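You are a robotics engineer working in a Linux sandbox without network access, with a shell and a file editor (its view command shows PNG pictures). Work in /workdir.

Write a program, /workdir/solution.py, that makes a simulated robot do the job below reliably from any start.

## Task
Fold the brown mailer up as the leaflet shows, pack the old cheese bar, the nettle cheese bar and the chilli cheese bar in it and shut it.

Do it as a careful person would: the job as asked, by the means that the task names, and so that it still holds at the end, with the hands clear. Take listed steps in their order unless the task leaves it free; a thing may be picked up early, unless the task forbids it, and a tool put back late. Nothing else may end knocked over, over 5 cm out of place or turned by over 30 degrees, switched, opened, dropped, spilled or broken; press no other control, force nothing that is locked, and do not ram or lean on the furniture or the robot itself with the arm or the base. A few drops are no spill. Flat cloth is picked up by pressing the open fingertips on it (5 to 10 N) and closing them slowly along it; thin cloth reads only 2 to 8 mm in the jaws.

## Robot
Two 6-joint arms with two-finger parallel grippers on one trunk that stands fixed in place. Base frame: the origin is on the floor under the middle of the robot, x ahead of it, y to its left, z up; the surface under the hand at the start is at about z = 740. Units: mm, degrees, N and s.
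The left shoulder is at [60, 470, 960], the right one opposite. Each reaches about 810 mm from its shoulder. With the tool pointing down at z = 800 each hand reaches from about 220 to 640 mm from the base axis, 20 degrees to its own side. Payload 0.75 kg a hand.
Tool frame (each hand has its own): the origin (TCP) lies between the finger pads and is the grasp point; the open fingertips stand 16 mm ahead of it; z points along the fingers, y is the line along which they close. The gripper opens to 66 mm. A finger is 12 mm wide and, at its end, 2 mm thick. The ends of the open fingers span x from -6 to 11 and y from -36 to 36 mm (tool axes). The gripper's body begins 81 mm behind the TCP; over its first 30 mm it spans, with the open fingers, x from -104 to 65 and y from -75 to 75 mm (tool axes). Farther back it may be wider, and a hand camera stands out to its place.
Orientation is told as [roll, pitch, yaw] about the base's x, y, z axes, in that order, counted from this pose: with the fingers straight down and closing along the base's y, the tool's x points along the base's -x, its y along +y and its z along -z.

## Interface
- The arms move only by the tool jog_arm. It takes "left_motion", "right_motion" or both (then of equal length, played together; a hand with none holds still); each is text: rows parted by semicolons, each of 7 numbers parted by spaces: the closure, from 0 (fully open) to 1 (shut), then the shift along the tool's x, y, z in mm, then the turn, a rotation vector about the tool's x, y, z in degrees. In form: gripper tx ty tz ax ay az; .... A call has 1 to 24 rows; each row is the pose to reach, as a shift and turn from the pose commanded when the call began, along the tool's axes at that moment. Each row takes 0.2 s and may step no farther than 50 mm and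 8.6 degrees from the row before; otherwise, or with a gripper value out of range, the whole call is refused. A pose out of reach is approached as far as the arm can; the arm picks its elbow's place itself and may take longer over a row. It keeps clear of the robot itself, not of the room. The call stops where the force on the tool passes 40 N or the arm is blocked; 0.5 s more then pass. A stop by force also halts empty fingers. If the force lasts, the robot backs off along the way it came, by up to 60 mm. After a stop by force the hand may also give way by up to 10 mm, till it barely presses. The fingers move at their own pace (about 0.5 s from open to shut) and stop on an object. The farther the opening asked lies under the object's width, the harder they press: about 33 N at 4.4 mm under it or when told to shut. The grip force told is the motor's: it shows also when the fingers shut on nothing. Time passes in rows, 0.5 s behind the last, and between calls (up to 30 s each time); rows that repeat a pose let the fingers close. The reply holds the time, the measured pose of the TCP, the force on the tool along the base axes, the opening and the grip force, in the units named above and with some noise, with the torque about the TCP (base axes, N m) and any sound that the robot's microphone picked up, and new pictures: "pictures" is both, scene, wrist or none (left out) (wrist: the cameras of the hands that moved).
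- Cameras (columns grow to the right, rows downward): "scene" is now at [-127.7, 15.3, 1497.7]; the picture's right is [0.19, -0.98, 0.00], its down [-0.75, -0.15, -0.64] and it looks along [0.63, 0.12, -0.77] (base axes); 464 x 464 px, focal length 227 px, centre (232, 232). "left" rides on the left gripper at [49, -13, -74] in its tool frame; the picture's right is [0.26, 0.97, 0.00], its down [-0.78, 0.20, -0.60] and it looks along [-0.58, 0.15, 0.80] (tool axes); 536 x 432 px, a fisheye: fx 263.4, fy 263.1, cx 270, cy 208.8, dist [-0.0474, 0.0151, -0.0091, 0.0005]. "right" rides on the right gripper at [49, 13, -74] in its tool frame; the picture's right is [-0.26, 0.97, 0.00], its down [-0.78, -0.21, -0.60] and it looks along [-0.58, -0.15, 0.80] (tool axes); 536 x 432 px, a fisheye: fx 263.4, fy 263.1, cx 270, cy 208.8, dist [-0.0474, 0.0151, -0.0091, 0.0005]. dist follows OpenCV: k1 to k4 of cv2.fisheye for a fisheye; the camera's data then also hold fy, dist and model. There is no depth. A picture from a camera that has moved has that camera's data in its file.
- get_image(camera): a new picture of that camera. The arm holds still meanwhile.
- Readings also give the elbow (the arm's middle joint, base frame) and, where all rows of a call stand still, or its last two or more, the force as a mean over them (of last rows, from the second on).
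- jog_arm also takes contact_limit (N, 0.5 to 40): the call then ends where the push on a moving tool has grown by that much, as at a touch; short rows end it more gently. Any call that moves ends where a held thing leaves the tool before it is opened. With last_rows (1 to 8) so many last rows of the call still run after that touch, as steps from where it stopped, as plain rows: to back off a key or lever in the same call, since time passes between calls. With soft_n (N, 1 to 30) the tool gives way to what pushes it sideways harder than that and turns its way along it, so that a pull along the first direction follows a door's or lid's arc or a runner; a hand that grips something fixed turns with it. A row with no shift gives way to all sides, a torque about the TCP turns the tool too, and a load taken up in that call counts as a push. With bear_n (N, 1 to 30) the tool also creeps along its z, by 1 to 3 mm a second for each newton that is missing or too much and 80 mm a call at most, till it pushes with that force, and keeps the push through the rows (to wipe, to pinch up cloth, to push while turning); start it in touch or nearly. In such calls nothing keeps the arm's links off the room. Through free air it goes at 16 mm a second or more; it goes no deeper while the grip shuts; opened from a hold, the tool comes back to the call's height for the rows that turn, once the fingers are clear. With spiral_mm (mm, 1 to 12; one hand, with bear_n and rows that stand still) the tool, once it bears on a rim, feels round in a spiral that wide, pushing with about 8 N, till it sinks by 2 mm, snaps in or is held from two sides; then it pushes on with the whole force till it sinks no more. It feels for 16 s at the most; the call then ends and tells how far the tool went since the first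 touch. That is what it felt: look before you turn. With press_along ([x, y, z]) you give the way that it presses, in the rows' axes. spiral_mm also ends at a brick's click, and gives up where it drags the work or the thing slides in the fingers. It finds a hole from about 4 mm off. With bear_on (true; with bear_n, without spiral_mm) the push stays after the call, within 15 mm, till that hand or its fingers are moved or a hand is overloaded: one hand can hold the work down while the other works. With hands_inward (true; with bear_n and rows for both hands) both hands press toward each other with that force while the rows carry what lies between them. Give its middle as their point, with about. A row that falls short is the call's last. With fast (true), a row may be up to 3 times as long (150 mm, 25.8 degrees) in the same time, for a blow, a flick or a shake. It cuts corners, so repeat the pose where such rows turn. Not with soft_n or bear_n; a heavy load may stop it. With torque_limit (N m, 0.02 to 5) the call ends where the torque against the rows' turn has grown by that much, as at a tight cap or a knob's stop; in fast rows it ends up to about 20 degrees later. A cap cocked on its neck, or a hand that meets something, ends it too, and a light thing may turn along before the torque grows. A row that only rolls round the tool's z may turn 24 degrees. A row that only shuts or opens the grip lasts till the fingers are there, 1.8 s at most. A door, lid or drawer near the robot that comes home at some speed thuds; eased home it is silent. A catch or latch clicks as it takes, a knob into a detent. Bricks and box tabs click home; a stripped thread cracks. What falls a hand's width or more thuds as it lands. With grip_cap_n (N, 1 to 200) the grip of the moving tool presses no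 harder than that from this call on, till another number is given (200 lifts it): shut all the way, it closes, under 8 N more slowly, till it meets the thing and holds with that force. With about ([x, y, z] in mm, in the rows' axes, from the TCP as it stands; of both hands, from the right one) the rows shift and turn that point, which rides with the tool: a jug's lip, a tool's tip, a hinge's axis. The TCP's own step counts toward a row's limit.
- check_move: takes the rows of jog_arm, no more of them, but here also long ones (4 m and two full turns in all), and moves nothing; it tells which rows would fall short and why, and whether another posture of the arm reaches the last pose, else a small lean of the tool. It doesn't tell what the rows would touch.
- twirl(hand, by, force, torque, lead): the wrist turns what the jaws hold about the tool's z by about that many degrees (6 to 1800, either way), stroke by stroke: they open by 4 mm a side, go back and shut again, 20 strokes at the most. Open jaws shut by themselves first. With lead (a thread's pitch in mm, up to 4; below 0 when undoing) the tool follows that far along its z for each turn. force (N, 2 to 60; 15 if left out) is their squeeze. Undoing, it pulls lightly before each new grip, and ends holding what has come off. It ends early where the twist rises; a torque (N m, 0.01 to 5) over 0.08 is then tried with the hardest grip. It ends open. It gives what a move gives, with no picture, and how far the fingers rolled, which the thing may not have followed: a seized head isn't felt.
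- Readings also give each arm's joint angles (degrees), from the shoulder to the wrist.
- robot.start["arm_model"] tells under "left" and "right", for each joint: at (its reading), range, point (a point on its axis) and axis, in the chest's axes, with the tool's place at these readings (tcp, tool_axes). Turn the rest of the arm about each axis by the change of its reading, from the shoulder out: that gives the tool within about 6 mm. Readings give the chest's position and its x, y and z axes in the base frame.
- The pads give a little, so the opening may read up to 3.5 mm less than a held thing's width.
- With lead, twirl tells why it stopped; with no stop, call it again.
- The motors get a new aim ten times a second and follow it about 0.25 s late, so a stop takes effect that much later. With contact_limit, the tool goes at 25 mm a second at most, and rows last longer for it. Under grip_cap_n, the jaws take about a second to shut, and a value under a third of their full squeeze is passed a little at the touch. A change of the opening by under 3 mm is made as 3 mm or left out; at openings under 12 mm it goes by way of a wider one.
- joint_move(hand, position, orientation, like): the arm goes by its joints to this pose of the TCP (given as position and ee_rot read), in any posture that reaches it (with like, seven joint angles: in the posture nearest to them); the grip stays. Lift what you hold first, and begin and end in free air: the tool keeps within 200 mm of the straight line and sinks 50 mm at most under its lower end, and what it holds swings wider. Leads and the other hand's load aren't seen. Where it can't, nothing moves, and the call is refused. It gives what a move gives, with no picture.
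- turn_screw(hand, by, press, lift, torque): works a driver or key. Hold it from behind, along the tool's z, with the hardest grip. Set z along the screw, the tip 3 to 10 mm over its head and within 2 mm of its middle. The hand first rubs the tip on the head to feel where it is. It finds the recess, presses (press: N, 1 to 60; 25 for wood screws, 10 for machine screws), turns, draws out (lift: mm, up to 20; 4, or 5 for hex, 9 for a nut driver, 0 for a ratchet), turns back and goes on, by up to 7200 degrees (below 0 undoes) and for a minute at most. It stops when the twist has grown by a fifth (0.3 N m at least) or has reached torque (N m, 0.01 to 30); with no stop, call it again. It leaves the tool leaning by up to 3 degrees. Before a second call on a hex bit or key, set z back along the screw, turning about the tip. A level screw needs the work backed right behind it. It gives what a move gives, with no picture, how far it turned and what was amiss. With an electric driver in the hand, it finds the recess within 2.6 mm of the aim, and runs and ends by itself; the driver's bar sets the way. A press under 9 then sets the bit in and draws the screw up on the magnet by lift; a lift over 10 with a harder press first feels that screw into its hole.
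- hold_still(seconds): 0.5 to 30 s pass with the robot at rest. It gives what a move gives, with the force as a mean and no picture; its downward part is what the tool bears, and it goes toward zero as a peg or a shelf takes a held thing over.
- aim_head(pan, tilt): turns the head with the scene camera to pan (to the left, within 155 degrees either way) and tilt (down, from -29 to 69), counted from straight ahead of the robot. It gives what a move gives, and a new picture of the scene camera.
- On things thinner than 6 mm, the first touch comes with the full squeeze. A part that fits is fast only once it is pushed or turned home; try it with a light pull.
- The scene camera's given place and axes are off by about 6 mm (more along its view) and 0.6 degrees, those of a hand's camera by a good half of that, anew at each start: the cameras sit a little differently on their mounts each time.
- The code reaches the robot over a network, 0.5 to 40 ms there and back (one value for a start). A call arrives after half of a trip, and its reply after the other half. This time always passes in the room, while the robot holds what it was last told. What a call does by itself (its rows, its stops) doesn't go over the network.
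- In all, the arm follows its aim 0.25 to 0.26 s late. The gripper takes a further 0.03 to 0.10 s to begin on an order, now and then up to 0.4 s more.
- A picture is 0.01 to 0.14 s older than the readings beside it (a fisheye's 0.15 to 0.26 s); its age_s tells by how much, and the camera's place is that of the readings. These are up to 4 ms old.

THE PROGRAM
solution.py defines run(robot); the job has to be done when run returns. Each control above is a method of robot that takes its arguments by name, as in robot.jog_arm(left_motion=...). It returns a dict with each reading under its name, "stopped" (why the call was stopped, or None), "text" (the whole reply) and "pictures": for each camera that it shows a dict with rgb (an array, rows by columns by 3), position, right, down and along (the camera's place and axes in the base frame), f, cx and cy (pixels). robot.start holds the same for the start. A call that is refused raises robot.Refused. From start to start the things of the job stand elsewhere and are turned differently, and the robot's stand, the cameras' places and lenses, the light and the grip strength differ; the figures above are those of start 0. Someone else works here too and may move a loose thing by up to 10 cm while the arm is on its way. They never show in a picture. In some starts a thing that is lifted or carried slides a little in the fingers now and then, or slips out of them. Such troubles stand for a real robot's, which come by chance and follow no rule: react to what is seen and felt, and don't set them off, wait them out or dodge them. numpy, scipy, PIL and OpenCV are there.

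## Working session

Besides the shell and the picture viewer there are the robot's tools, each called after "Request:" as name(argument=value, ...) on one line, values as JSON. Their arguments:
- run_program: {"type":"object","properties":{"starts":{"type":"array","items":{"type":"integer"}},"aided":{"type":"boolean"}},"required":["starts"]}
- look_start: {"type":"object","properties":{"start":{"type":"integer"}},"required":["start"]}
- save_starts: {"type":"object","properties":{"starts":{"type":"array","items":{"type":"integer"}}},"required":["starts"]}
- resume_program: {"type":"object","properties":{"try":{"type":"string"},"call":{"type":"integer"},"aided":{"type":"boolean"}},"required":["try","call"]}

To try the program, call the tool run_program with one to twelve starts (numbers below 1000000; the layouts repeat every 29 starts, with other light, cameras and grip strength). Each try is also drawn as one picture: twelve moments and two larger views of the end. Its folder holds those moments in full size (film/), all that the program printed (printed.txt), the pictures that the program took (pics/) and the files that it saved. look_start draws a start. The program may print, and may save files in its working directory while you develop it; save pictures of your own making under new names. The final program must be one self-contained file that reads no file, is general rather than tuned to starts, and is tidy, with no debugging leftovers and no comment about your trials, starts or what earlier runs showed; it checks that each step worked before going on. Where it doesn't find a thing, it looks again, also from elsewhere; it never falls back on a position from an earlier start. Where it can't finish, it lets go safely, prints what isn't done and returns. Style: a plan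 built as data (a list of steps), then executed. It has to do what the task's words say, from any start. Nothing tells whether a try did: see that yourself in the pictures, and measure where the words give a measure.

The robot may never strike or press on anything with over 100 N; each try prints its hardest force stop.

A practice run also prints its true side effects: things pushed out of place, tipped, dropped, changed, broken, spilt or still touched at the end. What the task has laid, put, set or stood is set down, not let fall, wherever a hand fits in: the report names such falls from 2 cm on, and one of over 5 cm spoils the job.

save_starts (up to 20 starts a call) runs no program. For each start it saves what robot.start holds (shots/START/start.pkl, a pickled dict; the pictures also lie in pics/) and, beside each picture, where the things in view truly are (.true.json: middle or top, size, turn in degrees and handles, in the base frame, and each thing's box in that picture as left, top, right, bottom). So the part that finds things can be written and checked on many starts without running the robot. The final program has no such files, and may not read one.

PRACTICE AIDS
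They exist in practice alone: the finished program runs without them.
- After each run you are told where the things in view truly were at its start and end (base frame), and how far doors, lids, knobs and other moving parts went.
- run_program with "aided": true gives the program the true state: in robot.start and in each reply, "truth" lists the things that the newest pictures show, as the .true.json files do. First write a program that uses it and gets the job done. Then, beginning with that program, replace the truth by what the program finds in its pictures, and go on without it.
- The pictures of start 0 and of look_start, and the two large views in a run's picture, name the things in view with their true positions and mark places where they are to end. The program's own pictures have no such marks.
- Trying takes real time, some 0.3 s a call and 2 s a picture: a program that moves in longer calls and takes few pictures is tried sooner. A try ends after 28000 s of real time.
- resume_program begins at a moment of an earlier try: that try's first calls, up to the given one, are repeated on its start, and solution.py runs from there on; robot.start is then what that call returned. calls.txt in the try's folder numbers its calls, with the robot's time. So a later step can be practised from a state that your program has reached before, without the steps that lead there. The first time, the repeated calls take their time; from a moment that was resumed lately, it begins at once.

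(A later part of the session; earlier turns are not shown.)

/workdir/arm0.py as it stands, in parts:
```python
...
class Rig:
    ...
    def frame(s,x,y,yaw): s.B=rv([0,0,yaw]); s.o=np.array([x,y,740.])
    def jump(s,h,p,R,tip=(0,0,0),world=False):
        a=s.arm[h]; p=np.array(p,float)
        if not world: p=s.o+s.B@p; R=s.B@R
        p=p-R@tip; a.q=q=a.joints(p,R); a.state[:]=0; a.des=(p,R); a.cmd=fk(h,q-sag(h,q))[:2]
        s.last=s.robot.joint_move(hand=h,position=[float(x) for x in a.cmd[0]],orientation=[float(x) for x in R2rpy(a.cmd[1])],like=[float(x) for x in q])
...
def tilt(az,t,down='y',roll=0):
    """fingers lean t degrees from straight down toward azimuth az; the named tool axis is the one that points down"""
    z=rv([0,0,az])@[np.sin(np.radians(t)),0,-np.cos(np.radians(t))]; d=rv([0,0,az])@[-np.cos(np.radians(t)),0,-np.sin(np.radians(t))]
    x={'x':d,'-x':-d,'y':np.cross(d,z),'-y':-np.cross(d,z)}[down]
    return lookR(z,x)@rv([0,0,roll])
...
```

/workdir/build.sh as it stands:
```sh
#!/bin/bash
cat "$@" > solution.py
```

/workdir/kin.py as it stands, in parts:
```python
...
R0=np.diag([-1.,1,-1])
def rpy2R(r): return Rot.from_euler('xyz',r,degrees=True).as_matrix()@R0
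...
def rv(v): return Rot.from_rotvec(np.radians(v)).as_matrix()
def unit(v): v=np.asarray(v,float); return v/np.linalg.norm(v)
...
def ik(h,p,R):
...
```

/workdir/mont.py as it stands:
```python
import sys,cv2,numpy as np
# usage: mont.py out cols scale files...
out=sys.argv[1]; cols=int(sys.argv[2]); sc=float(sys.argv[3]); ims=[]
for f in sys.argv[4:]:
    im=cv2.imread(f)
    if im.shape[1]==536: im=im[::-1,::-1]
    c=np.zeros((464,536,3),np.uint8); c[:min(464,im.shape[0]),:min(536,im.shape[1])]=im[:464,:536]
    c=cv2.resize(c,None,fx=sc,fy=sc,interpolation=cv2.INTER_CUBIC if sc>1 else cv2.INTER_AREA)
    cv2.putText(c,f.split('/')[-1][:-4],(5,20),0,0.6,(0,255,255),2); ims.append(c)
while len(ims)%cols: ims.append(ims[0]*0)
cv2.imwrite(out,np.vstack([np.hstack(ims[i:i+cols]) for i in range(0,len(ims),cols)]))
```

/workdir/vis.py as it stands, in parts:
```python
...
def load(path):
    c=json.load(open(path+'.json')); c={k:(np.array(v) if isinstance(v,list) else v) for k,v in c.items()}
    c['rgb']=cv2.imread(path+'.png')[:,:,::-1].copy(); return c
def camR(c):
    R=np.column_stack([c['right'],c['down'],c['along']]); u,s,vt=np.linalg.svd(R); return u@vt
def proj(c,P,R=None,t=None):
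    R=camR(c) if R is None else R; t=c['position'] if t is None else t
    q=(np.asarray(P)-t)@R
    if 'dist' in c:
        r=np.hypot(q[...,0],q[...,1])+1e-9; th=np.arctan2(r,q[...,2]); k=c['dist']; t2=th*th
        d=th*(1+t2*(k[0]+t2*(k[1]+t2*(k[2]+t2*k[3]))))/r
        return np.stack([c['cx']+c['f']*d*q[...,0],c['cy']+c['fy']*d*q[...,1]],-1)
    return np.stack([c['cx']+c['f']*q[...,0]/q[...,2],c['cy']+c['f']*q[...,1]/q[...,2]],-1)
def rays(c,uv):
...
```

Request:
run_program(starts=[0], aided=true)

```text
start 0: the program crashed; ended at 19 s after 13 calls; force stops 1, the hardest at 43 N; side effects: none; picture: runs/008_start0/film.png
truly, at the start (base frame, mm): brown mailer middle [294.0, 18.0, 741.0], turned -78.0 degrees; old cheese bar middle [312.0, 483.0, 749.0], turned 85.0 degrees; brown mailer inside top [298.0, 19.0, 743.0], turned -78.0 degrees; nettle cheese bar middle [341.0, 338.0, 749.0], turned -34.0 degrees; chilli cheese bar middle [487.0, -175.0, 749.0], turned -15.0 degrees; brown mailer front wall middle [208.0, 0.0, 741.0], turned to 0.0 degrees (shut 90.0, open 0.0); brown mailer back wall middle [381.0, 36.0, 741.0], turned to -0.0 degrees (shut 90.0, open 0.0); brown mailer left inner wall middle [254.0, 212.0, 741.0], turned to 0.0 degrees (shut 90.0, open 0.0); brown mailer left back ear middle [354.0, 159.0, 741.0], turned to 0.0 degrees (shut 90.0, open 0.0); brown mailer right outer wall middle [321.0, -112.0, 741.0], turned to -0.0 degrees (shut 90.0, open 0.0); brown mailer left wall top middle [260.0, 180.0, 741.0], turned to 0.0 degrees (shut 90.0, open 0.0); brown mailer right front ear middle [235.0, -123.0, 741.0], turned to -0.0 degrees (shut 90.0, open 0.0); brown mailer left outer wall middle [267.0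, 148.0, 741.0], turned to -0.0 degrees (shut 90.0, open 0.0); brown mailer right back ear middle [405.0, -88.0, 741.0], turned to 0.0 degrees (shut 90.0, open 0.0); brown mailer right wall top middle [328.0, -145.0, 741.0], turned to 0.0 degrees (shut 90.0, open 0.0); brown mailer left lid wing middle [444.0, 165.0, 741.0], turned to 0.0 degrees (shut 90.0, open 0.0)
truly, at the end (base frame, mm): brown mailer middle [294.0, 18.0, 741.0], turned -78.0 degrees; old cheese bar middle [312.0, 483.0, 749.0], turned 85.0 degrees; brown mailer inside top [298.0, 19.0, 743.0], turned -78.0 degrees; nettle cheese bar middle [341.0, 338.0, 749.0], turned -34.0 degrees; chilli cheese bar middle [487.0, -175.0, 749.0], turned -15.0 degrees; brown mailer right inner wall middle [335.0, -176.0, 741.0], turned to 0.0 degrees (shut 90.0, open 0.0); brown mailer back wall middle [381.0, 36.0, 741.0], turned to -0.0 degrees (shut 90.0, open 0.0); brown mailer right wall top middle [328.0, -145.0, 741.0], turned to 0.0 degrees (shut 90.0, open 0.0); brown mailer right outer wall middle [321.0, -112.0, 741.0], turned to -0.0 degrees (shut 90.0, open 0.0); brown mailer front wall middle [208.0, 0.0, 741.0], turned to 0.0 degrees (shut 90.0, open 0.0); brown mailer right back ear middle [405.0, -88.0, 741.0], turned to 0.0 degrees (shut 90.0, open 0.0); brown mailer right front ear middle [235.0, -123.0, 741.0], turned to -0.0 degrees (shut 90.0, open 0.0); brown mailer lid middle [466.0, 54.0, 741.0], turned to -0.0 degrees (shut 90.0, open 0.0); brown mailer left outer wall middle [267.0, 148.0, 741.0], turned to -0.0 degrees (shut 90.0, open 0.0); brown mailer left back ear middle [354.0, 159.0, 741.0], turned to 0.0 degrees (shut 90.0, open 0.0); brown mailer right lid wing middle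 [490.0, -58.0, 741.0], turned to 0.0 degrees (shut 90.0, open 0.0)
truly, parts that move: brown mailer front wall turns from 90 (shut) to 0 (open) degrees: 0 at the start, 0 to 0 on the way, 0 at the end; brown mailer back wall turns from 90 (shut) to 0 (open) degrees: -0 at the start, -0 to -0 on the way, -0 at the end; brown mailer left inner wall turns from 90 (shut) to 0 (open) degrees: 0 at the start, 0 to 0 on the way, 0 at the end; brown mailer left back ear turns from 90 (shut) to 0 (open) degrees: 0 at the start, 0 to 0 on the way, 0 at the end; brown mailer right outer wall turns from 90 (shut) to 0 (open) degrees: -0 at the start, -0 to -0 on the way, -0 at the end; brown mailer left wall top turns from 90 (shut) to 0 (open) degrees: 0 at the start, 0 to 0 on the way, 0 at the end; brown mailer right front ear turns from 90 (shut) to 0 (open) degrees: -0 at the start, -0 to -0 on the way, -0 at the end; brown mailer left outer wall turns from 90 (shut) to 0 (open) degrees: -0 at the start, -0 to -0 on the way, -0 at the end
[60.9, 20.0, 0.0, 103.8, -4.5, 33.6, 5.6] [9.3, 25.6, 0.0, 113.5, 58.5, 64.8, -41.8]
66.0 66.0
49.0 49.0
33.0 33.0
15.9 15.9
0.0 0.0
a l at [ 20.2 -40.4  22. ] want [ 20. -40.  20.] F [-2.  7.  2.] op 0.0 | M294,18,741 y12 t0 
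a r at [   0.9 -250.3   20.7] want [   0. -250.   20.] F [ 0. -0.  3.] op 66.0 | M294,18,741 y12 t0 
a l at [ 20.4 -41.9  15. ] want [ 20. -40.  13.] F [-2.  6.  3.] op 0.0 | M294,18,741 y12 t0 
a r at [   2.2 -249.4   11.4] want [   0. -250.   10.] F [-6. -3.  8.] op 65.7 | M294,18,741 y12 t0 
a l at [ 20.6 -42.1  10. ] want [ 20. -40.   8.] F [-2.  6.  4.] op 0.0 | M294,18,741 y12 t0 
a r at [   2.9 -249.9   10.9] want [   0. -250.    5.] F [-12.  -8.  21.] op 64.3 | M294,18,741 y12 t0 
a l at [ 20.4 -42.    5.4] want [ 20. -40.   3.] F [-1.  6.  2.] op 0.0 | M294,18,741 y12 t0 
a r at [   3.1 -250.4   10.6] want [   0. -250.    0.] F [-17. -10.  32.] op 63.6 | M294,18,741 y12 t0 
STOP stopped in row 2 (right hand): the force on the tool passed its limit at 43 N (the readings are from after the stop); the commanded pose is now the measured one
Traceback (most recent call last):
  File "solution.py", line 128, in run
    r.go(step=3,left=[dict(p=(20,-40,z+3),tip=T)],right=[dict(p=(0,-250,z),tip=TR)]); r.say('a','left',T); r.say('a','right',TR)
    ~~~~^^^^^^^^^^^^^^^^^^^^^^^^^^^^^^^^^^^^^^^^^^^^^^^^^^^^^^^^^^^^^^^^^^^^^^^^^^^^
  File "solution.py", line 96, in go
    if s.last['stopped']: print('STOP',s.last['stopped']); raise RuntimeError('stopped')
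                                                           ^^^^^^^^^^^^^^^^^^^^^^^^^^^^^
RuntimeError: stopped
```

```bash
cd /workdir; ls runs/008_start0/pics/*.png | xargs -n1 basename | tr '\n' ' '; python3 mont.py tmp/a.png 3 1.2 $(ls runs/008_start0/pics/*_right.png | sed -n '2p;4p;6p') $(ls runs/008_start0/pics/*_left.png | sed -n '2p;4p;6p')
```

```text
000_left.png 000_right.png 000_scene.png 003_left.png 003_right.png 005_left.png 005_right.png 006_left.png 006_right.png 007_left.png 007_right.png 008_left.png 008_right.png 
```

View /workdir/tmp/a.png

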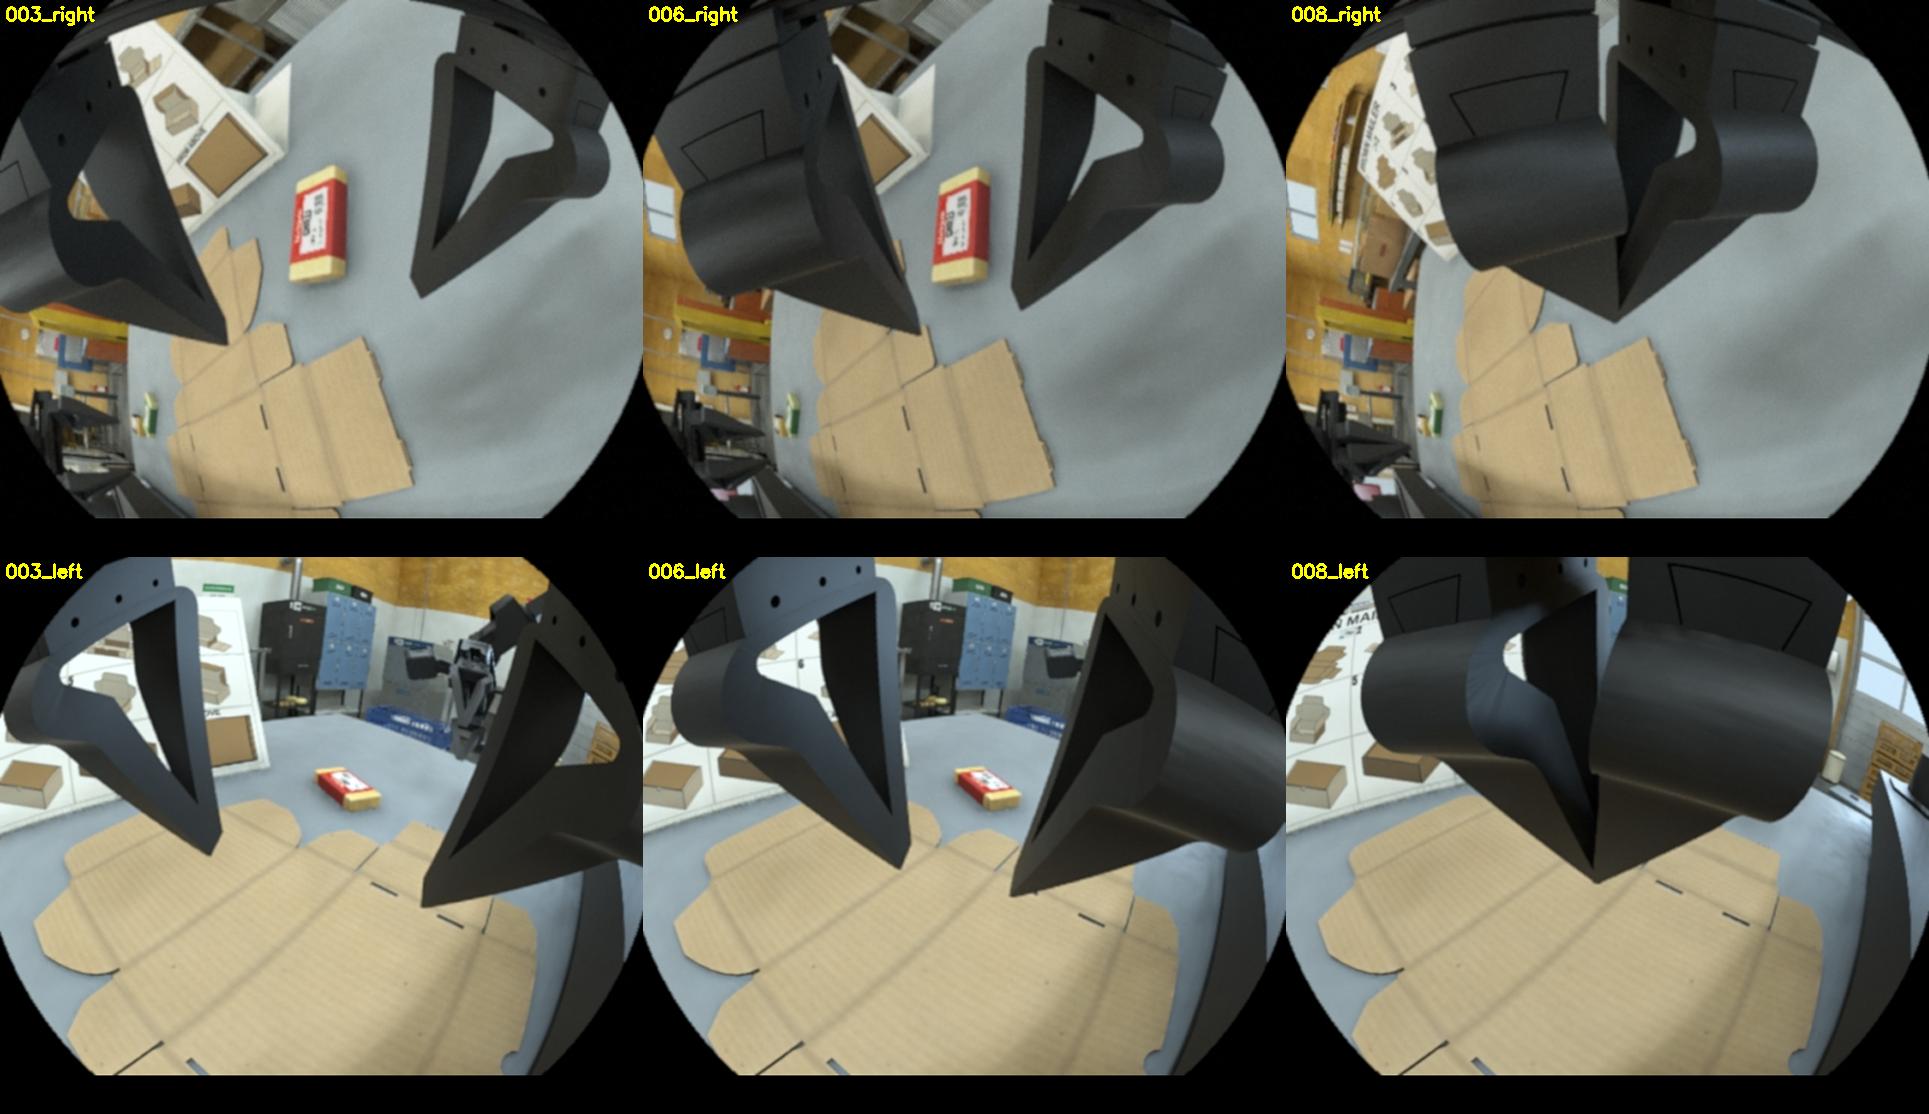

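```bash
cd /workdir; cat > t_tips.py <<'EOF'
from vis import *
import pickle
np.set_printoptions(precision=2,suppress=True,linewidth=200)
for h in ('left','right'):
    rows=[];crops=[]
    for i in range(29):
        s=pickle.load(open(f'shots/{i}/start.pkl','rb'));c=s['pictures'][h]
        R=rpy2R(s[h+'_ee_rot']);p=np.array(s[h+'_position'])
        t=R.T@(c['position']-p);Rc=R.T@camR(c)
        rows.append(np.r_[t,Rot.from_matrix(Rc).as_euler('ZYZ',degrees=True),c['f'],c['fy'],c['cx'],c['cy'],c['dist']*100])
        if i<4: print(h,rows[-1])
        crops.append(c['rgb'][110:230,150:390].astype(float))
    rows=np.array(rows);print('mean',rows.mean(0));print('std ',rows.std(0))
    cv2.imwrite(f'tmp/{h}.png',cv2.resize(np.mean(crops,0)[:,:,::-1].astype(np.uint8),None,fx=3,fy=3,interpolation=cv2.INTER_CUBIC))
cv2.imwrite('tmp/a.png',np.hstack([cv2.imread('tmp/left.png'),cv2.imread('tmp/right.png')]))
EOF
python3 t_tips.py
```

```text
left [ 48.45 -13.66 -74.29 164.98  36.67 -89.84 263.4  263.1  270.   208.8   -4.74   1.51  -0.91   0.05]
left [ 48.38 -13.68 -74.09 165.03  36.6  -89.8  263.4  263.1  270.   208.8   -4.74   1.51  -0.91   0.05]
left [ 49.22 -12.72 -74.26 165.19  36.58 -89.91 263.4  263.1  270.   208.8   -4.74   1.51  -0.91   0.05]
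left [ 48.9  -13.36 -74.14 165.25  36.68 -90.06 263.4  263.1  270.   208.8   -4.74   1.51  -0.91   0.05]
mean [ 48.58 -12.87 -74.34 165.19  36.64 -90.   263.4  263.1  270.   208.8   -4.74   1.51  -0.91   0.05]
std  [0.5  0.65 0.16 0.13 0.05 0.11 0.   0.   0.   0.   0.   0.   0.   0.  ]
right [  48.94   12.83  -73.55 -165.21   36.64  -89.98  263.4   263.1   270.    208.8    -4.74    1.51   -0.91    0.05]
right [  48.97   12.16  -73.43 -165.32   36.57  -89.83  263.4   263.1   270.    208.8    -4.74    1.51   -0.91    0.05]
right [  48.96   13.4   -73.3  -165.19   36.57  -89.9   263.4   263.1   270.    208.8    -4.74    1.51   -0.91    0.05]
right [  49.25   12.86  -73.5  -165.16   36.68  -89.97  263.4   263.1   270.    208.8    -4.74    1.51   -0.91    0.05]
mean [  48.61   12.89  -73.41 -165.16   36.65  -89.99  263.4   263.1   270.    208.8    -4.74    1.51   -0.91    0.05]
std  [0.44 0.43 0.19 0.11 0.06 0.1  0.   0.   0.   0.   0.   0.   0.   0.  ]
```

View /workdir/tmp/a.png

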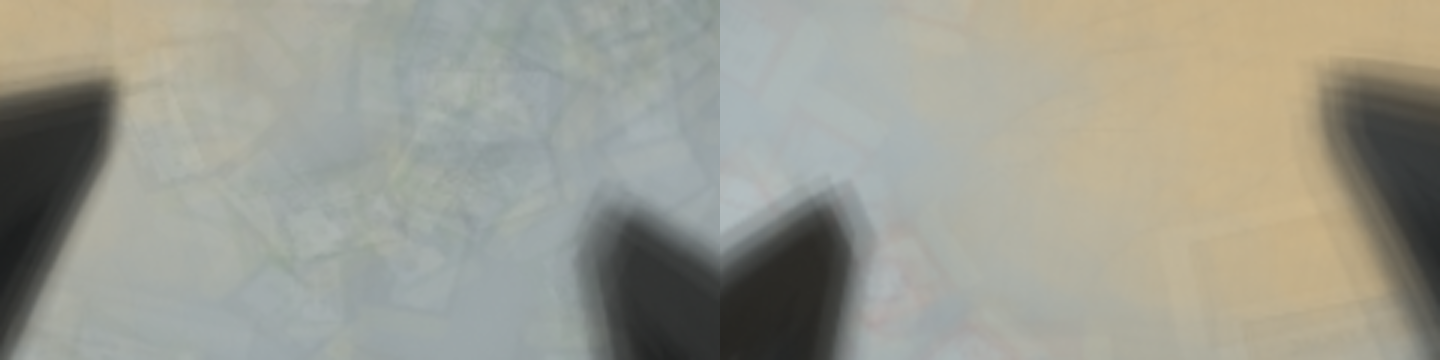

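```bash
cd /workdir; cat > e1.py <<'EOF'
def run(robot):
    rng=np.random.default_rng(1)
    th=[t for t in robot.start['truth'] if t['name']=='brown mailer'][0]
    r=Rig(robot,{h:((0,0,0),(0,0,0)) for h in ('left','right')}); r.frame(*th['centre'][:2],th['yaw']+90)
    log=[]
    r.jump('right',(300,-380,1000),R0,world=True)
    for h,s in (('left',1),('right',-1)):
        Rc=Rot.from_euler('ZYZ',[s*165.2,36.64,-90],degrees=True).as_matrix()
        poses=[]
        while len(poses)<26:
            az=rng.uniform(0,360);t=55*np.sqrt(rng.uniform())
            R=tilt(az,t,'x',rng.uniform(-180,180)); p=np.array([rng.uniform(290,520),s*rng.uniform(-60,260),rng.uniform(800,890)])
            q=ik(h,p,R)
            if q is None or q[1]>62 or q[3]<25 or not 20<q[5]<115 or abs(q[4])>90 or abs(q[6])>150: continue
            body=np.array([[0,75,-90],[0,-75,-90],[-104,0,-105],[65,0,-74],[0,0,-200]])@R.T+p
            if body[:,0].min()<225 or body[:,2].min()<790 or body[:,0].max()>590: continue
            cam=p+R@[48.6,-s*12.9,-74]; d=R@Rc@unit([0,-.45,1])
            if d[2]>-.6: continue
            hit=r.B.T@(cam+d*(740-cam[2])/d[2]-r.o)
            if not(-30<hit[0]<150 and abs(hit[1])<110): continue
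            poses.append((p,R,q))
        cur=ik(h,np.array([330,s*300,1000]),R0)
        while poses:
            k=int(np.argmin([np.abs(x[2]-cur).max() for x in poses]));p,R,cur=poses.pop(k)
            try: r.jump(h,p,R,world=True)
            except robot.Refused as e: print(e); continue
            rr=robot.hold_still(seconds=.5); c=robot.get_image(camera=h)['pictures'][h]
            log.append((h,rr,c,r.arm[h].cmd))
        r.jump(h,(300,s*380,1000),R0,world=True)
    pickle.dump((robot.start['truth'],log,robot.get_image(camera='scene')['pictures']['scene']),open('cal.pkl','wb'))
EOF
./build.sh kin.py arm0.py e1.py
```

```text
(no output)
```

Request:
run_program(starts=[0,19], aided=true)

```text
start 0: the program ran to its end; ended at 132 s after 160 calls; force stops 0; side effects: none; picture: runs/009_start0/film.png
truly, at the start (base frame, mm): brown mailer middle [294.0, 18.0, 741.0], turned -78.0 degrees; old cheese bar middle [312.0, 483.0, 749.0], turned 85.0 degrees; brown mailer inside top [298.0, 19.0, 743.0], turned -78.0 degrees; nettle cheese bar middle [341.0, 338.0, 749.0], turned -34.0 degrees; chilli cheese bar middle [487.0, -175.0, 749.0], turned -15.0 degrees; brown mailer front wall middle [208.0, 0.0, 741.0], turned to 0.0 degrees (shut 90.0, open 0.0); brown mailer back wall middle [381.0, 36.0, 741.0], turned to -0.0 degrees (shut 90.0, open 0.0); brown mailer left inner wall middle [254.0, 212.0, 741.0], turned to 0.0 degrees (shut 90.0, open 0.0); brown mailer left back ear middle [354.0, 159.0, 741.0], turned to 0.0 degrees (shut 90.0, open 0.0); brown mailer right outer wall middle [321.0, -112.0, 741.0], turned to -0.0 degrees (shut 90.0, open 0.0); brown mailer left wall top middle [260.0, 180.0, 741.0], turned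 to 0.0 degrees (shut 90.0, open 0.0); brown mailer right front ear middle [235.0, -123.0, 741.0], turned to -0.0 degrees (shut 90.0, open 0.0); brown mailer left outer wall middle [267.0, 148.0, 741.0], turned to -0.0 degrees (shut 90.0, open 0.0); brown mailer right back ear middle [405.0, -88.0, 741.0], turned to 0.0 degrees (shut 90.0, open 0.0); brown mailer right wall top middle [328.0, -145.0, 741.0], turned to 0.0 degrees (shut 90.0, open 0.0); brown mailer left lid wing middle [444.0, 165.0, 741.0], turned to 0.0 degrees (shut 90.0, open 0.0)
truly, at the end (base frame, mm): brown mailer middle [294.0, 18.0, 741.0], turned -78.0 degrees; old cheese bar middle [312.0, 483.0, 749.0], turned 85.0 degrees; brown mailer inside top [298.0, 19.0, 743.0], turned -78.0 degrees; nettle cheese bar middle [341.0, 338.0, 749.0], turned -34.0 degrees; chilli cheese bar middle [487.0, -175.0, 749.0], turned -15.0 degrees; brown mailer left inner wall middle [254.0, 212.0, 741.0], turned to 0.0 degrees (shut 90.0, open 0.0); brown mailer left wall top middle [260.0, 180.0, 741.0], turned to 0.0 degrees (shut 90.0, open 0.0); brown mailer right inner wall middle [335.0, -176.0, 741.0], turned to 0.0 degrees (shut 90.0, open 0.0); brown mailer left back ear middle [354.0, 159.0, 741.0], turned to 0.0 degrees (shut 90.0, open 0.0); brown mailer left outer wall middle [267.0, 148.0, 741.0], turned to -0.0 degrees (shut 90.0, open 0.0); brown mailer right wall top middle [328.0, -145.0, 741.0], turned to 0.0 degrees (shut 90.0, open 0.0); brown mailer left lid wing middle [444.0, 165.0, 741.0], turned to 0.0 degrees (shut 90.0, open 0.0); brown mailer right front ear middle [235.0, -123.0, 741.0], turned to -0.0 degrees (shut 90.0, open 0.0); brown mailer right outer wall middle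 [321.0, -112.0, 741.0], turned to -0.0 degrees (shut 90.0, open 0.0); brown mailer right back ear middle [405.0, -88.0, 741.0], turned to 0.0 degrees (shut 90.0, open 0.0); brown mailer back wall middle [381.0, 36.0, 741.0], turned to -0.0 degrees (shut 90.0, open 0.0)
truly, parts that move: brown mailer front wall turns from 90 (shut) to 0 (open) degrees: 0 at the start, 0 to 0 on the way, 0 at the end; brown mailer back wall turns from 90 (shut) to 0 (open) degrees: -0 at the start, -0 to -0 on the way, -0 at the end; brown mailer left inner wall turns from 90 (shut) to 0 (open) degrees: 0 at the start, 0 to 0 on the way, 0 at the end; brown mailer left back ear turns from 90 (shut) to 0 (open) degrees: 0 at the start, 0 to 0 on the way, 0 at the end; brown mailer right outer wall turns from 90 (shut) to 0 (open) degrees: -0 at the start, -0 to -0 on the way, -0 at the end; brown mailer left wall top turns from 90 (shut) to 0 (open) degrees: 0 at the start, 0 to 0 on the way, 0 at the end; brown mailer right front ear turns from 90 (shut) to 0 (open) degrees: -0 at the start, -0 to -0 on the way, -0 at the end; brown mailer left outer wall turns from 90 (shut) to 0 (open) degrees: -0 at the start, -0 to -0 on the way, -0 at the end

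start 19: the program ran to its end; ended at 132 s after 160 calls; force stops 0; side effects: none; picture: runs/009_start19/film.png
truly, at the start (base frame, mm): brown mailer middle [370.0, 39.0, 741.0], turned -95.0 degrees; old cheese bar middle [411.0, 369.0, 749.0], turned -141.0 degrees; brown mailer inside top [374.0, 39.0, 743.0], turned -95.0 degrees; nettle cheese bar middle [654.0, 180.0, 749.0], turned -92.0 degrees; chilli cheese bar middle [436.0, -393.0, 749.0], turned 121.0 degrees; brown mailer left inner wall middle [387.0, 236.0, 741.0], turned to 0.0 degrees (shut 90.0, open 0.0); brown mailer left wall top middle [384.0, 204.0, 741.0], turned to 0.0 degrees (shut 90.0, open 0.0); brown mailer left outer wall middle [382.0, 172.0, 741.0], turned to -0.0 degrees (shut 90.0, open 0.0); brown mailer left back ear middle [468.0, 157.0, 741.0], turned to 0.0 degrees (shut 90.0, open 0.0); brown mailer left front ear middle [294.0, 172.0, 741.0], turned to -0.0 degrees (shut 90.0, open 0.0); brown mailer right wall top middle [356.0, -126.0, 741.0], turned to 0.0 degrees (shut 90.0, open 0.0); brown mailer right inner wall middle [353.0, -158.0, 741.0], turned to 0.0 degrees (shut 90.0, open 0.0); brown mailer right outer wall middle [359.0, -93.0, 741.0], turned to -0.0 degrees (shut 90.0, open 0.0); brown mailer right front ear middle [272.0, -79.0, 741.0], turned to -0.0 degrees (shut 90.0, open 0.0); brown mailer left lid wing middle [556.0, 137.0, 741.0], turned to 0.0 degrees (shut 90.0, open 0.0); brown mailer right back ear middle [446.0, -94.0, 741.0], turned to 0.0 degrees (shut 90.0, open 0.0)
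truly, at the end (base frame, mm): brown mailer middle [370.0, 39.0, 741.0], turned -95.0 degrees; old cheese bar middle [411.0, 369.0, 749.0], turned -141.0 degrees; brown mailer inside top [374.0, 39.0, 743.0], turned -95.0 degrees; nettle cheese bar middle [654.0, 180.0, 749.0], turned -92.0 degrees; chilli cheese bar middle [436.0, -393.0, 749.0], turned 121.0 degrees; brown mailer left inner wall middle [387.0, 236.0, 741.0], turned to 0.0 degrees (shut 90.0, open 0.0); brown mailer left wall top middle [384.0, 204.0, 741.0], turned to 0.0 degrees (shut 90.0, open 0.0); brown mailer left front ear middle [294.0, 172.0, 741.0], turned to -0.0 degrees (shut 90.0, open 0.0); brown mailer left outer wall middle [382.0, 172.0, 741.0], turned to -0.0 degrees (shut 90.0, open 0.0); brown mailer right inner wall middle [353.0, -158.0, 741.0], turned to 0.0 degrees (shut 90.0, open 0.0); brown mailer right wall top middle [356.0, -126.0, 741.0], turned to 0.0 degrees (shut 90.0, open 0.0); brown mailer left back ear middle [468.0, 157.0, 741.0], turned to 0.0 degrees (shut 90.0, open 0.0); brown mailer right outer wall middle [359.0, -93.0, 741.0], turned to -0.0 degrees (shut 90.0, open 0.0); brown mailer right front ear middle [272.0, -79.0, 741.0], turned to -0.0 degrees (shut 90.0, open 0.0); brown mailer right back ear middle [446.0, -94.0, 741.0], turned to 0.0 degrees (shut 90.0, open 0.0); brown mailer front wall middle [282.0, 47.0, 741.0], turned to 0.0 degrees (shut 90.0, open 0.0)
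truly, parts that move: brown mailer left inner wall turns from 90 (shut) to 0 (open) degrees: 0 at the start, 0 to 0 on the way, 0 at the end; brown mailer left wall top turns from 90 (shut) to 0 (open) degrees: 0 at the start, 0 to 0 on the way, 0 at the end; brown mailer left outer wall turns from 90 (shut) to 0 (open) degrees: -0 at the start, -0 to -0 on the way, -0 at the end; brown mailer left back ear turns from 90 (shut) to 0 (open) degrees: 0 at the start, 0 to 0 on the way, 0 at the end; brown mailer left front ear turns from 90 (shut) to 0 (open) degrees: -0 at the start, -0 to -0 on the way, -0 at the end; brown mailer right wall top turns from 90 (shut) to 0 (open) degrees: 0 at the start, 0 to 0 on the way, 0 at the end; brown mailer right inner wall turns from 90 (shut) to 0 (open) degrees: 0 at the start, 0 to 0 on the way, 0 at the end; brown mailer right outer wall turns from 90 (shut) to 0 (open) degrees: -0 at the start, -0 to -0 on the way, -0 at the end
```

```bash
cd /workdir; cat > t_fing.py <<'EOF'
from vis import *
import pickle,glob
from scipy.optimize import least_squares
from scipy.ndimage import map_coordinates
np.set_printoptions(precision=2,suppress=True,linewidth=200)
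def mount(h):
    s=1 if h=='left' else -1
    return np.array([48.6,-s*12.9,-73.9]),Rot.from_euler('ZYZ',[s*165.2,36.64,-90],degrees=True).as_matrix()
def pts(m,o):
    x1,x2,z,e,ax,ay,dx,dy=m;P=[];T=[]
    for s in (1,-1):
        c1=np.array([x1,s*(o/2+e),z]);c2=np.array([x2,s*(o/2+e),z]);a=np.array([ax,s*ay,-1]);d=np.array([dx,s*dy,-1])
        for t in np.linspace(2.5,22,10): P.append(c1+a*t);T.append(a*s)
        for t in np.linspace(.25,.75,5): P.append(c2+(c1-c2)*t);T.append(unit(c1-c2)*s)
        for t in np.linspace(4,35,10): P.append(c2+d*t);T.append(-d*s)
    return np.array(P),np.array(T)
data=[]
for i in range(29):
    s=pickle.load(open(f'shots/{i}/start.pkl','rb'))
    for j,h in enumerate(('left','right')): data.append((h,i*2+j,s['pictures'][h],66.))
for f,o in (('003',66),('005',49),('006',33),('007',16)):
    for j,h in enumerate(('left','right')): data.append((h,j,load(f'runs/008_start0/pics/{f}_{h}'),o))
m=np.array([8.5,-1.5,16,0,.25,.5,-.36,.05]);X=np.zeros((58,6))
for rng in (10,6,3,3):
    obs=[]
    for h,k,c,o in data:
        t,R=mount(h);t=t+X[k,:3];R=R@rv(X[k,3:]);P,T=pts(m,o);uv=proj(c,P,R,t);tt=proj(c,P+T*.1,R,t)-uv;tt/=np.linalg.norm(tt,axis=1,keepdims=True);n=np.c_[tt[:,1],-tt[:,0]]
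        lum=cv2.GaussianBlur(c['rgb'].astype(np.float32).mean(2),(0,0),.6);ss=np.arange(-rng,rng+.01,.25)
        U=uv[:,None]+n[:,None]*ss[:,None];v=map_coordinates(lum,[U[...,1],U[...,0]],order=1)
        if np.mean(v[:,-1]-v[:,0])<0: n=-n;v=v[:,::-1];U=U[:,::-1]
        g=np.gradient(v,axis=1);j=g.argmax(1);ok=(v[:,-1]-v[:,0]>35)&(j>0)&(j<len(ss)-1)
        obs.append((ok,U[np.arange(len(P)),j],n))
    def res(x):
        mm=x[:8];XX=x[8:].reshape(-1,6);r=[]
        for (h,k,c,o),(ok,U,n) in zip(data,obs):
            t,R=mount(h);r.append(((proj(c,pts(mm,o)[0],R@rv(XX[k,3:]),t+XX[k,:3])-U)*n).sum(1)[ok])
        return np.r_[np.concatenate(r),(XX/[2,2,2,.4,.4,.4]).ravel()*.4]
    from scipy.sparse import lil_matrix
    n0=len(res(np.r_[m,X.ravel()]));S=lil_matrix((n0,8+348));i=0
    for (h,k,c,o),(ok,U,n) in zip(data,obs): S[i:i+ok.sum(),:8]=1;S[i:i+ok.sum(),8+6*k:14+6*k]=1;i+=ok.sum()
    for j in range(348): S[i+j,8+j]=1
    s=least_squares(res,np.r_[m,X.ravel()],jac_sparsity=S,loss='soft_l1',f_scale=.4,max_nfev=25);m=s.x[:8];X=s.x[8:].reshape(-1,6)
    print(m,np.median(np.abs(s.fun)))
print(X[::2].mean(0),X[::2].std(0));print(X[1::2].mean(0),X[1::2].std(0));print(X[:2],X[38:40])
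EOF
python3 t_fing.py
```

```text
[ 9.68 -0.68 15.96  0.06  0.18  0.52 -0.35  0.09] 0.21131233417598067
[ 9.59 -0.83 16.11  0.16  0.18  0.49 -0.34  0.09] 0.15731688725777543
[ 9.67 -0.74 16.06  0.16  0.18  0.49 -0.34  0.09] 0.16948358863140212
[ 9.67 -0.74 16.07  0.17  0.18  0.5  -0.34  0.09] 0.19366008013943892
[ 0.12  0.15  0.63 -0.02  0.19 -0.11] [2.24 1.37 3.89 0.15 0.21 0.28]
[-0.04 -0.31 -0.65  0.03 -0.07  0.12] [2.43 2.01 3.31 0.23 0.22 0.33]
[[-0.8   0.7   6.63 -0.02 -0.24 -0.33]
 [ 3.27  1.93 -1.27  0.23  0.02  0.27]] [[ 0.17 -0.91 -1.06  0.02  0.06 -0.08]
 [-1.59  2.42 -4.49  0.03 -0.12  0.12]]
```

```bash
cd /workdir; cat > vfit.py <<'EOF'
from vis import *
import pickle
from scipy.optimize import least_squares
from scipy.ndimage import map_coordinates
np.set_printoptions(precision=2,suppress=True,linewidth=200)
def mount(h):
    s=1 if h=='left' else -1
    return np.array([48.6,-s*12.9,-73.9]),Rot.from_euler('ZYZ',[s*165.2,36.64,-90],degrees=True).as_matrix()
def fpts(o,m=(9.67,-.74,16.06,.17,.18,.5,-.34,.09)):
    x1,x2,z,e,ax,ay,dx,dy=m;P=[];T=[]
    for s in (1,-1):
        c1=np.array([x1,s*(o/2+e),z]);c2=np.array([x2,s*(o/2+e),z]);a=np.array([ax,s*ay,-1]);d=np.array([dx,s*dy,-1])
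        for t in np.linspace(2.5,22,10): P.append(c1+a*t);T.append(a*s)
        for t in np.linspace(.25,.75,5): P.append(c2+(c1-c2)*t);T.append(unit(c1-c2)*s)
        for t in np.linspace(4,35,10): P.append(c2+d*t);T.append(-d*s)
    return np.array(P),np.array(T)
def fit_mount(h,pics):
    X=np.zeros(6);P,T=fpts(66);t0,R0_=mount(h)
    for rng in (12,6,3,2):
        obs=[]
        for c in pics:
            t=t0+X[:3];R=R0_@rv(X[3:]);uv=proj(c,P,R,t);tt=proj(c,P+T*.1,R,t)-uv;tt/=np.linalg.norm(tt,axis=1,keepdims=True);n=np.c_[tt[:,1],-tt[:,0]]
            lum=cv2.GaussianBlur(c['rgb'].astype(np.float32).mean(2),(0,0),.6);ss=np.arange(-rng,rng+.01,.25)
            U=uv[:,None]+n[:,None]*ss[:,None];v=map_coordinates(lum,[U[...,1],U[...,0]],order=1)
            if np.mean(v[:,-1]-v[:,0])<0: n=-n;v=v[:,::-1];U=U[:,::-1]
            g=np.gradient(v,axis=1);j=g.argmax(1);ok=(v[:,-1]-v[:,0]>35)&(j>0)&(j<len(ss)-1)
            obs.append((ok,U[np.arange(len(P)),j],n))
        def res(x):
            uv=proj(pics[0],P,R0_@rv(x[3:]),t0+x[:3])
            return np.r_[np.concatenate([((uv-U)*n).sum(1)[ok] for ok,U,n in obs])/np.sqrt(len(pics)),x/[3,3,3,.3,.3,.3]*.4]
        X=least_squares(res,X,loss='soft_l1',f_scale=.3).x
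    return t0+X[:3],R0_@rv(X[3:]),X
HALF=[[(-119,13),(-119,99)],[(-117,104),(-115,130),(-101,156),(-67,156)],[(-58,167),(-54.6,225)],[(-53,227.7),(-44,227.7)],[(-19,227.7),(19,227.7)],[(44,227.7),(53,227.7)],[(54.6,225),(58,167)],[(67,156),(101,156),(115,130),(116.7,106)],
 [(127,108.5),(133,116.5),(141,124),(150,131),(160,137),(170,142),(209.5,142),(227,93)],[(236,87.5),(266,87.5),(273.5,86),(280,82),(284,75.5),(285.5,68),(285.5,0)],
 [(-42,95),(-21,95)][::-1],[(-42,99.7),(-21,99.7)],[(21,95),(42,95)][::-1],[(21,99.7),(42,99.7)]]
HALF[-4:]=[x[::-1] for x in HALF[-4:]]
OP=[];ON=[];OID=[];SEG=[]
for pl in HALF:
    for a,b in zip(pl[:-1],pl[1:]):
        a=np.array(a,float);b=np.array(b,float);L=np.linalg.norm(b-a);t=(b-a)/L;n=np.array([-t[1],t[0]]);k=max(1,int(L/3));SEG.append((a,b))
        for s in (np.arange(k)+.5)/k*L:
            for sg in (1,-1): OP.append([*((a+t*s)*[1,sg]),3]);ON.append([*(n*[1,sg]),0]);OID.append(len(SEG)-1)
OP=np.array(OP);ON=np.array(ON);OID=np.array(OID)
def fmask(c,t,R,o):
    m=np.zeros(c['rgb'].shape[:2],np.uint8)
    for s in (1,-1):
        V=np.array([(10,0,16),(-1,0,16),(19,25,-34),(19,3,-34),(-18,25,-34),(-18,3,-34),(33,28,-48),(33,4,-48),(-27,28,-56),(-27,5,-56),(22,28,-72),(22,4,-72),(-24,4,-75),(-24,28,-75)],float)+[0,o/2,0];V[:,1]*=s
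        for a in V:
            for b in V:
                for cc in V[:2]:
                    e=np.concatenate([np.linspace(a,b,6),np.linspace(b,cc,6),np.linspace(cc,a,6)]);cv2.fillPoly(m,[proj(c,e,R,t).round().astype(np.int32)],1)
    yy,xx=np.mgrid[:432,:536];m|=(np.hypot(xx-270,yy-208.8)>262)|(xx<3)|(yy<3)|(xx>532)|(yy>428)
    return cv2.dilate(m,np.ones((9,9)))
def fit_flat(c,R,t,mask,P=OP,rngs=(22,12,6,3,2)):
    """R,t: camera in blank frame"""
    im=c['rgb'].astype(np.float32);ch=cv2.GaussianBlur(im[...,0]-im[...,2],(0,0),0.7)
    for rng in rngs:
        uv=proj(c,P,R,t);tt=proj(c,P+np.cross(ON,[0,0,.1]),R,t)-uv;n=np.c_[tt[:,1],-tt[:,0]];n/=np.linalg.norm(n,axis=1,keepdims=True);n*=np.sign(((proj(c,P+ON*.1,R,t)-uv)*n).sum(1))[:,None]
        ss=np.arange(-rng,rng+.01,.25);U=uv[:,None]+n[:,None]*ss[:,None];v=map_coordinates(ch,[U[...,1],U[...,0]],order=1)
        g=-np.gradient(v,axis=1)*4*(map_coordinates(mask,[U[...,1],U[...,0]],order=0,cval=1)==0);k=g.argmax(1);i=np.arange(len(P))
        ok=(g[i,k]>7)&(k>0)&(k<len(ss)-1)&(map_coordinates(mask,[uv[:,1],uv[:,0]],order=0,cval=1)==0)&(np.linalg.norm(P-t,axis=1)<420)
        if rng>6: ok&=OID<len(SEG)-4
        U=U[i,k][ok];nn=n[ok];PP=P[ok]
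        res=lambda x:np.r_[((proj(c,PP,rv(x[:3])@R,t+x[3:])-U)*nn).sum(1),x[:3]*.1,x[3:]*.03]
        s=least_squares(res,np.zeros(6),loss='cauchy',f_scale=max(.4,rng/6));R=rv(s.x[:3])@R;t=t+s.x[3:]
    return R,t,ok,U,nn,s
EOF
cat > t_cal.py <<'EOF'
from vfit import *
out={}
RES=[[] for _ in SEG]
for st in (0,19):
    tr,log,sc=pickle.load(open(f'runs/009_start{st}/cal.pkl','rb'))
    th=[t for t in tr if t['name']=='brown mailer'][0];B=rv([0,0,th['yaw']+90]);o=np.array([*th['centre'][:2],740])
    for h in ('left','right'):
        L=[x for x in log if x[0]==h];mt,mR,X=fit_mount(h,[x[2] for x in L]);print(st,h,X)
        mask=fmask(L[0][2],mt,mR,66);D=[]
        for _,r,c,cmd in L:
            p=np.array(r[h+'_position']);R=rpy2R(r[h+'_ee_rot']);t0,Rm0=mount(h)
            Rc=camR(c)@Rm0.T;pc=c['position']-Rc@t0
            Rf,tf,ok,U,nn,s=fit_flat(c,B.T@Rc@mR,B.T@(pc+Rc@mt-o),mask)
            Rt=B@Rf@mR.T;pt=B@tf+o-Rt@mt
            cov=np.linalg.inv(s.jac.T@s.jac)*.25
            print(ok.sum(),np.median(np.abs(s.fun)).round(2),'sd',np.sqrt(np.diag(cov))[3:].max().round(2),'cam-read',pc-p,'dp',pt-pc,'dw',np.degrees(Rot.from_matrix(Rt@Rc.T).as_rotvec()),'tool',np.degrees(Rot.from_matrix(Rc.T@Rt).as_rotvec())) if st==0 and h=='right' else 0
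            D.append(dict(p=pc,R=Rc,pt=pt,Rt=Rt,ok=ok,U=U,n=nn,r=r,c={k:v for k,v in c.items() if k!='rgb'},cmd=cmd,med=np.median(np.abs(s.fun)),sd=np.sqrt(np.diag(cov))[3:].max()))
            d=rays(c,U)@Rf.T;Q=tf+d*((3-tf[2])/d[:,2])[:,None]
            for j,e in zip(OID[ok],((Q-OP[ok])*ON[ok]).sum(1)): RES[j].append(e)
        out[st,h]=(D,mt,mR,B,o)
pickle.dump(out,open('tmp/calfit.pkl','wb'))
print([(tuple(int(x) for x in SEG[j][0]),round(float(np.median(r)),1)) for j,r in enumerate(RES)])
EOF
python3 t_cal.py
```

```text
0 left [-0.88  0.32  6.77 -0.06 -0.03 -0.32]
0 right [ 3.47  2.2  -1.04  0.02 -0.08  0.27]
266 0.24 sd 0.38 cam-read [-0.82 -0.45 -0.37] dp [ 0.58  2.   -5.01] dw [-1.85 -0.99 -0.47] tool [ 0.96 -1.85  0.56]
213 0.25 sd 0.27 cam-read [-0.63 -0.37 -0.35] dp [-1.23  2.2  -6.25] dw [-1.88 -1.2  -0.38] tool [ 1.45 -1.6   0.68]
197 0.22 sd 0.35 cam-read [-0.53 -0.31 -0.15] dp [-1.37  1.51 -4.98] dw [-1.91 -0.81 -0.16] tool [ 1.78 -1.05 -0.2 ]
254 0.25 sd 0.32 cam-read [-0.55 -0.44 -0.09] dp [ 0.54  2.98 -3.21] dw [-1.22 -1.61 -0.35] tool [2.   0.42 0.2 ]
167 0.24 sd 0.3 cam-read [-0.59 -0.12 -0.06] dp [-0.08  5.83 -0.56] dw [-0.2  -1.86 -0.08] tool [ 1.83  0.21 -0.33]
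190 0.23 sd 0.39 cam-read [-0.62 -0.3  -0.12] dp [ 0.11  4.42 -4.53] dw [-1.29 -1.36 -0.94] tool [1.94 0.13 0.8 ]
249 0.24 sd 0.23 cam-read [-0.53 -0.09 -0.45] dp [ 0.87  4.28 -3.85] dw [-1.2  -1.88 -0.53] tool [1.83 1.   0.95]
216 0.24 sd 0.32 cam-read [-0.49 -0.46 -0.15] dp [-1.14  1.24 -3.87] dw [-1.65 -1.11  0.02] tool [ 1.46  1.3  -0.36]
177 0.22 sd 0.68 cam-read [-0.42 -0.6  -0.34] dp [-2.61  4.18 -0.36] dw [-1.02 -1.4  -0.33] tool [ 1.25  1.08 -0.61]
217 0.24 sd 0.44 cam-read [-0.13  0.01 -0.44] dp [-0.73  3.99  1.95] dw [ 0.1  -1.45  0.41] tool [ 1.1  -0.34 -0.99]
217 0.24 sd 0.32 cam-read [-0.43 -0.02 -0.27] dp [0.49 5.27 1.61] dw [ 0.25 -1.61  0.48] tool [ 1.39 -0.64 -0.73]
167 0.2 sd 1.47 cam-read [-0.42 -0.1  -0.37] dp [-6.16  9.71  2.78] dw [ 0.79 -1.07  0.95] tool [ 1.13 -0.74 -0.91]
180 0.23 sd 0.53 cam-read [-0.33 -0.14 -0.25] dp [0.3  7.53 1.22] dw [ 0.48 -2.04  0.34] tool [ 1.14 -1.78  0.14]
189 0.25 sd 0.34 cam-read [-0.43 -0.22 -0.44] dp [-1.03  6.63  0.97] dw [ 0.51 -1.75  0.03] tool [-0.29 -1.8  -0.12]
175 0.25 sd 0.6 cam-read [-0.33 -0.25 -0.38] dp [ 1.69  2.82 -2.12] dw [-1.01 -1.47 -0.32] tool [-0.79 -1.63  0.06]
112 0.22 sd 0.87 cam-read [-0.23  0.03 -0.57] dp [ 1.5   1.43 -1.01] dw [-0.41 -1.94 -0.1 ] tool [-1.54 -1.25  0.03]
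256 0.25 sd 0.39 cam-read [-0.43 -0.24 -0.28] dp [ 0.76  3.74 -1.85] dw [-0.54 -1.25 -0.49] tool [-0.67 -1.28  0.05]
142 0.26 sd 0.44 cam-read [-0.51 -0.27 -0.26] dp [-0.45  3.11 -2.25] dw [-0.49 -1.6  -0.3 ] tool [-1.3  -1.08 -0.2 ]
182 0.25 sd 0.73 cam-read [-0.21 -0.07 -0.56] dp [-1.75  3.28 -1.91] dw [-0.57 -2.08 -0.44] tool [-2.11 -0.63 -0.04]
199 0.23 sd 0.83 cam-read [-0.57 -0.09 -0.42] dp [-2.37  0.33  0.87] dw [-0.62 -2.27 -0.19] tool [-2.13  0.7  -0.71]
259 0.25 sd 0.44 cam-read [-0.44 -0.07 -0.52] dp [-3.82  7.23  3.64] dw [ 0.78 -0.84  0.88] tool [-1.09  0.52 -0.8 ]
223 0.25 sd 0.64 cam-read [-0.51 -0.37 -0.37] dp [-1.18 -0.58 -3.65] dw [-2.47 -0.14  0.27] tool [ 1.04 -2.26 -0.06]
213 0.23 sd 0.33 cam-read [-0.51 -0.08 -0.09] dp [-2.21 -1.52 -4.77] dw [-1.97 -0.45  0.34] tool [ 0.19 -2.   -0.42]
217 0.25 sd 0.32 cam-read [-0.19 -0.16 -0.04] dp [-6.02 -1.19 -5.08] dw [-2.28 -0.27  0.38] tool [-1.42 -1.74 -0.6 ]
158 0.24 sd 0.42 cam-read [-0.23 -0.1  -0.5 ] dp [-1.84  4.05 -3.21] dw [-0.62 -2.42 -0.76] tool [0.7  2.16 1.28]
150 0.21 sd 0.35 cam-read [-0.28 -0.22 -0.4 ] dp [-1.43  2.83 -1.16] dw [-0.2  -2.1  -0.19] tool [0.03 2.12 0.05]
19 left [ 0.15 -1.1  -1.13  0.01  0.16 -0.11]
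19 right [-1.52  2.41 -4.5  -0.03 -0.11  0.09]
[((-119, 13), 0.0), ((-117, 104), -0.0), ((-115, 130), 0.3), ((-101, 156), 0.0), ((-58, 167), -0.7), ((-53, 227), 0.3), ((-19, 227), 0.1), ((44, 227), -0.0), ((54, 225), -0.3), ((67, 156), -0.2), ((101, 156), 0.0), ((115, 130), 0.0), ((127, 108), 0.2), ((133, 116), 0.0), ((141, 124), -0.0), ((150, 131), -0.2), ((160, 137), 0.0), ((170, 142), 0.3), ((209, 142), -0.0), ((236, 87), 0.0), ((266, 87), -0.5), ((273, 86), -1.1), ((280, 82), -1.0), ((284, 75), -0.5), ((285, 68), 0.1), ((-42, 95), 0.1), ((-21, 99), 0.2), ((21, 95), 0.0), ((42, 99), 0.3)]
```

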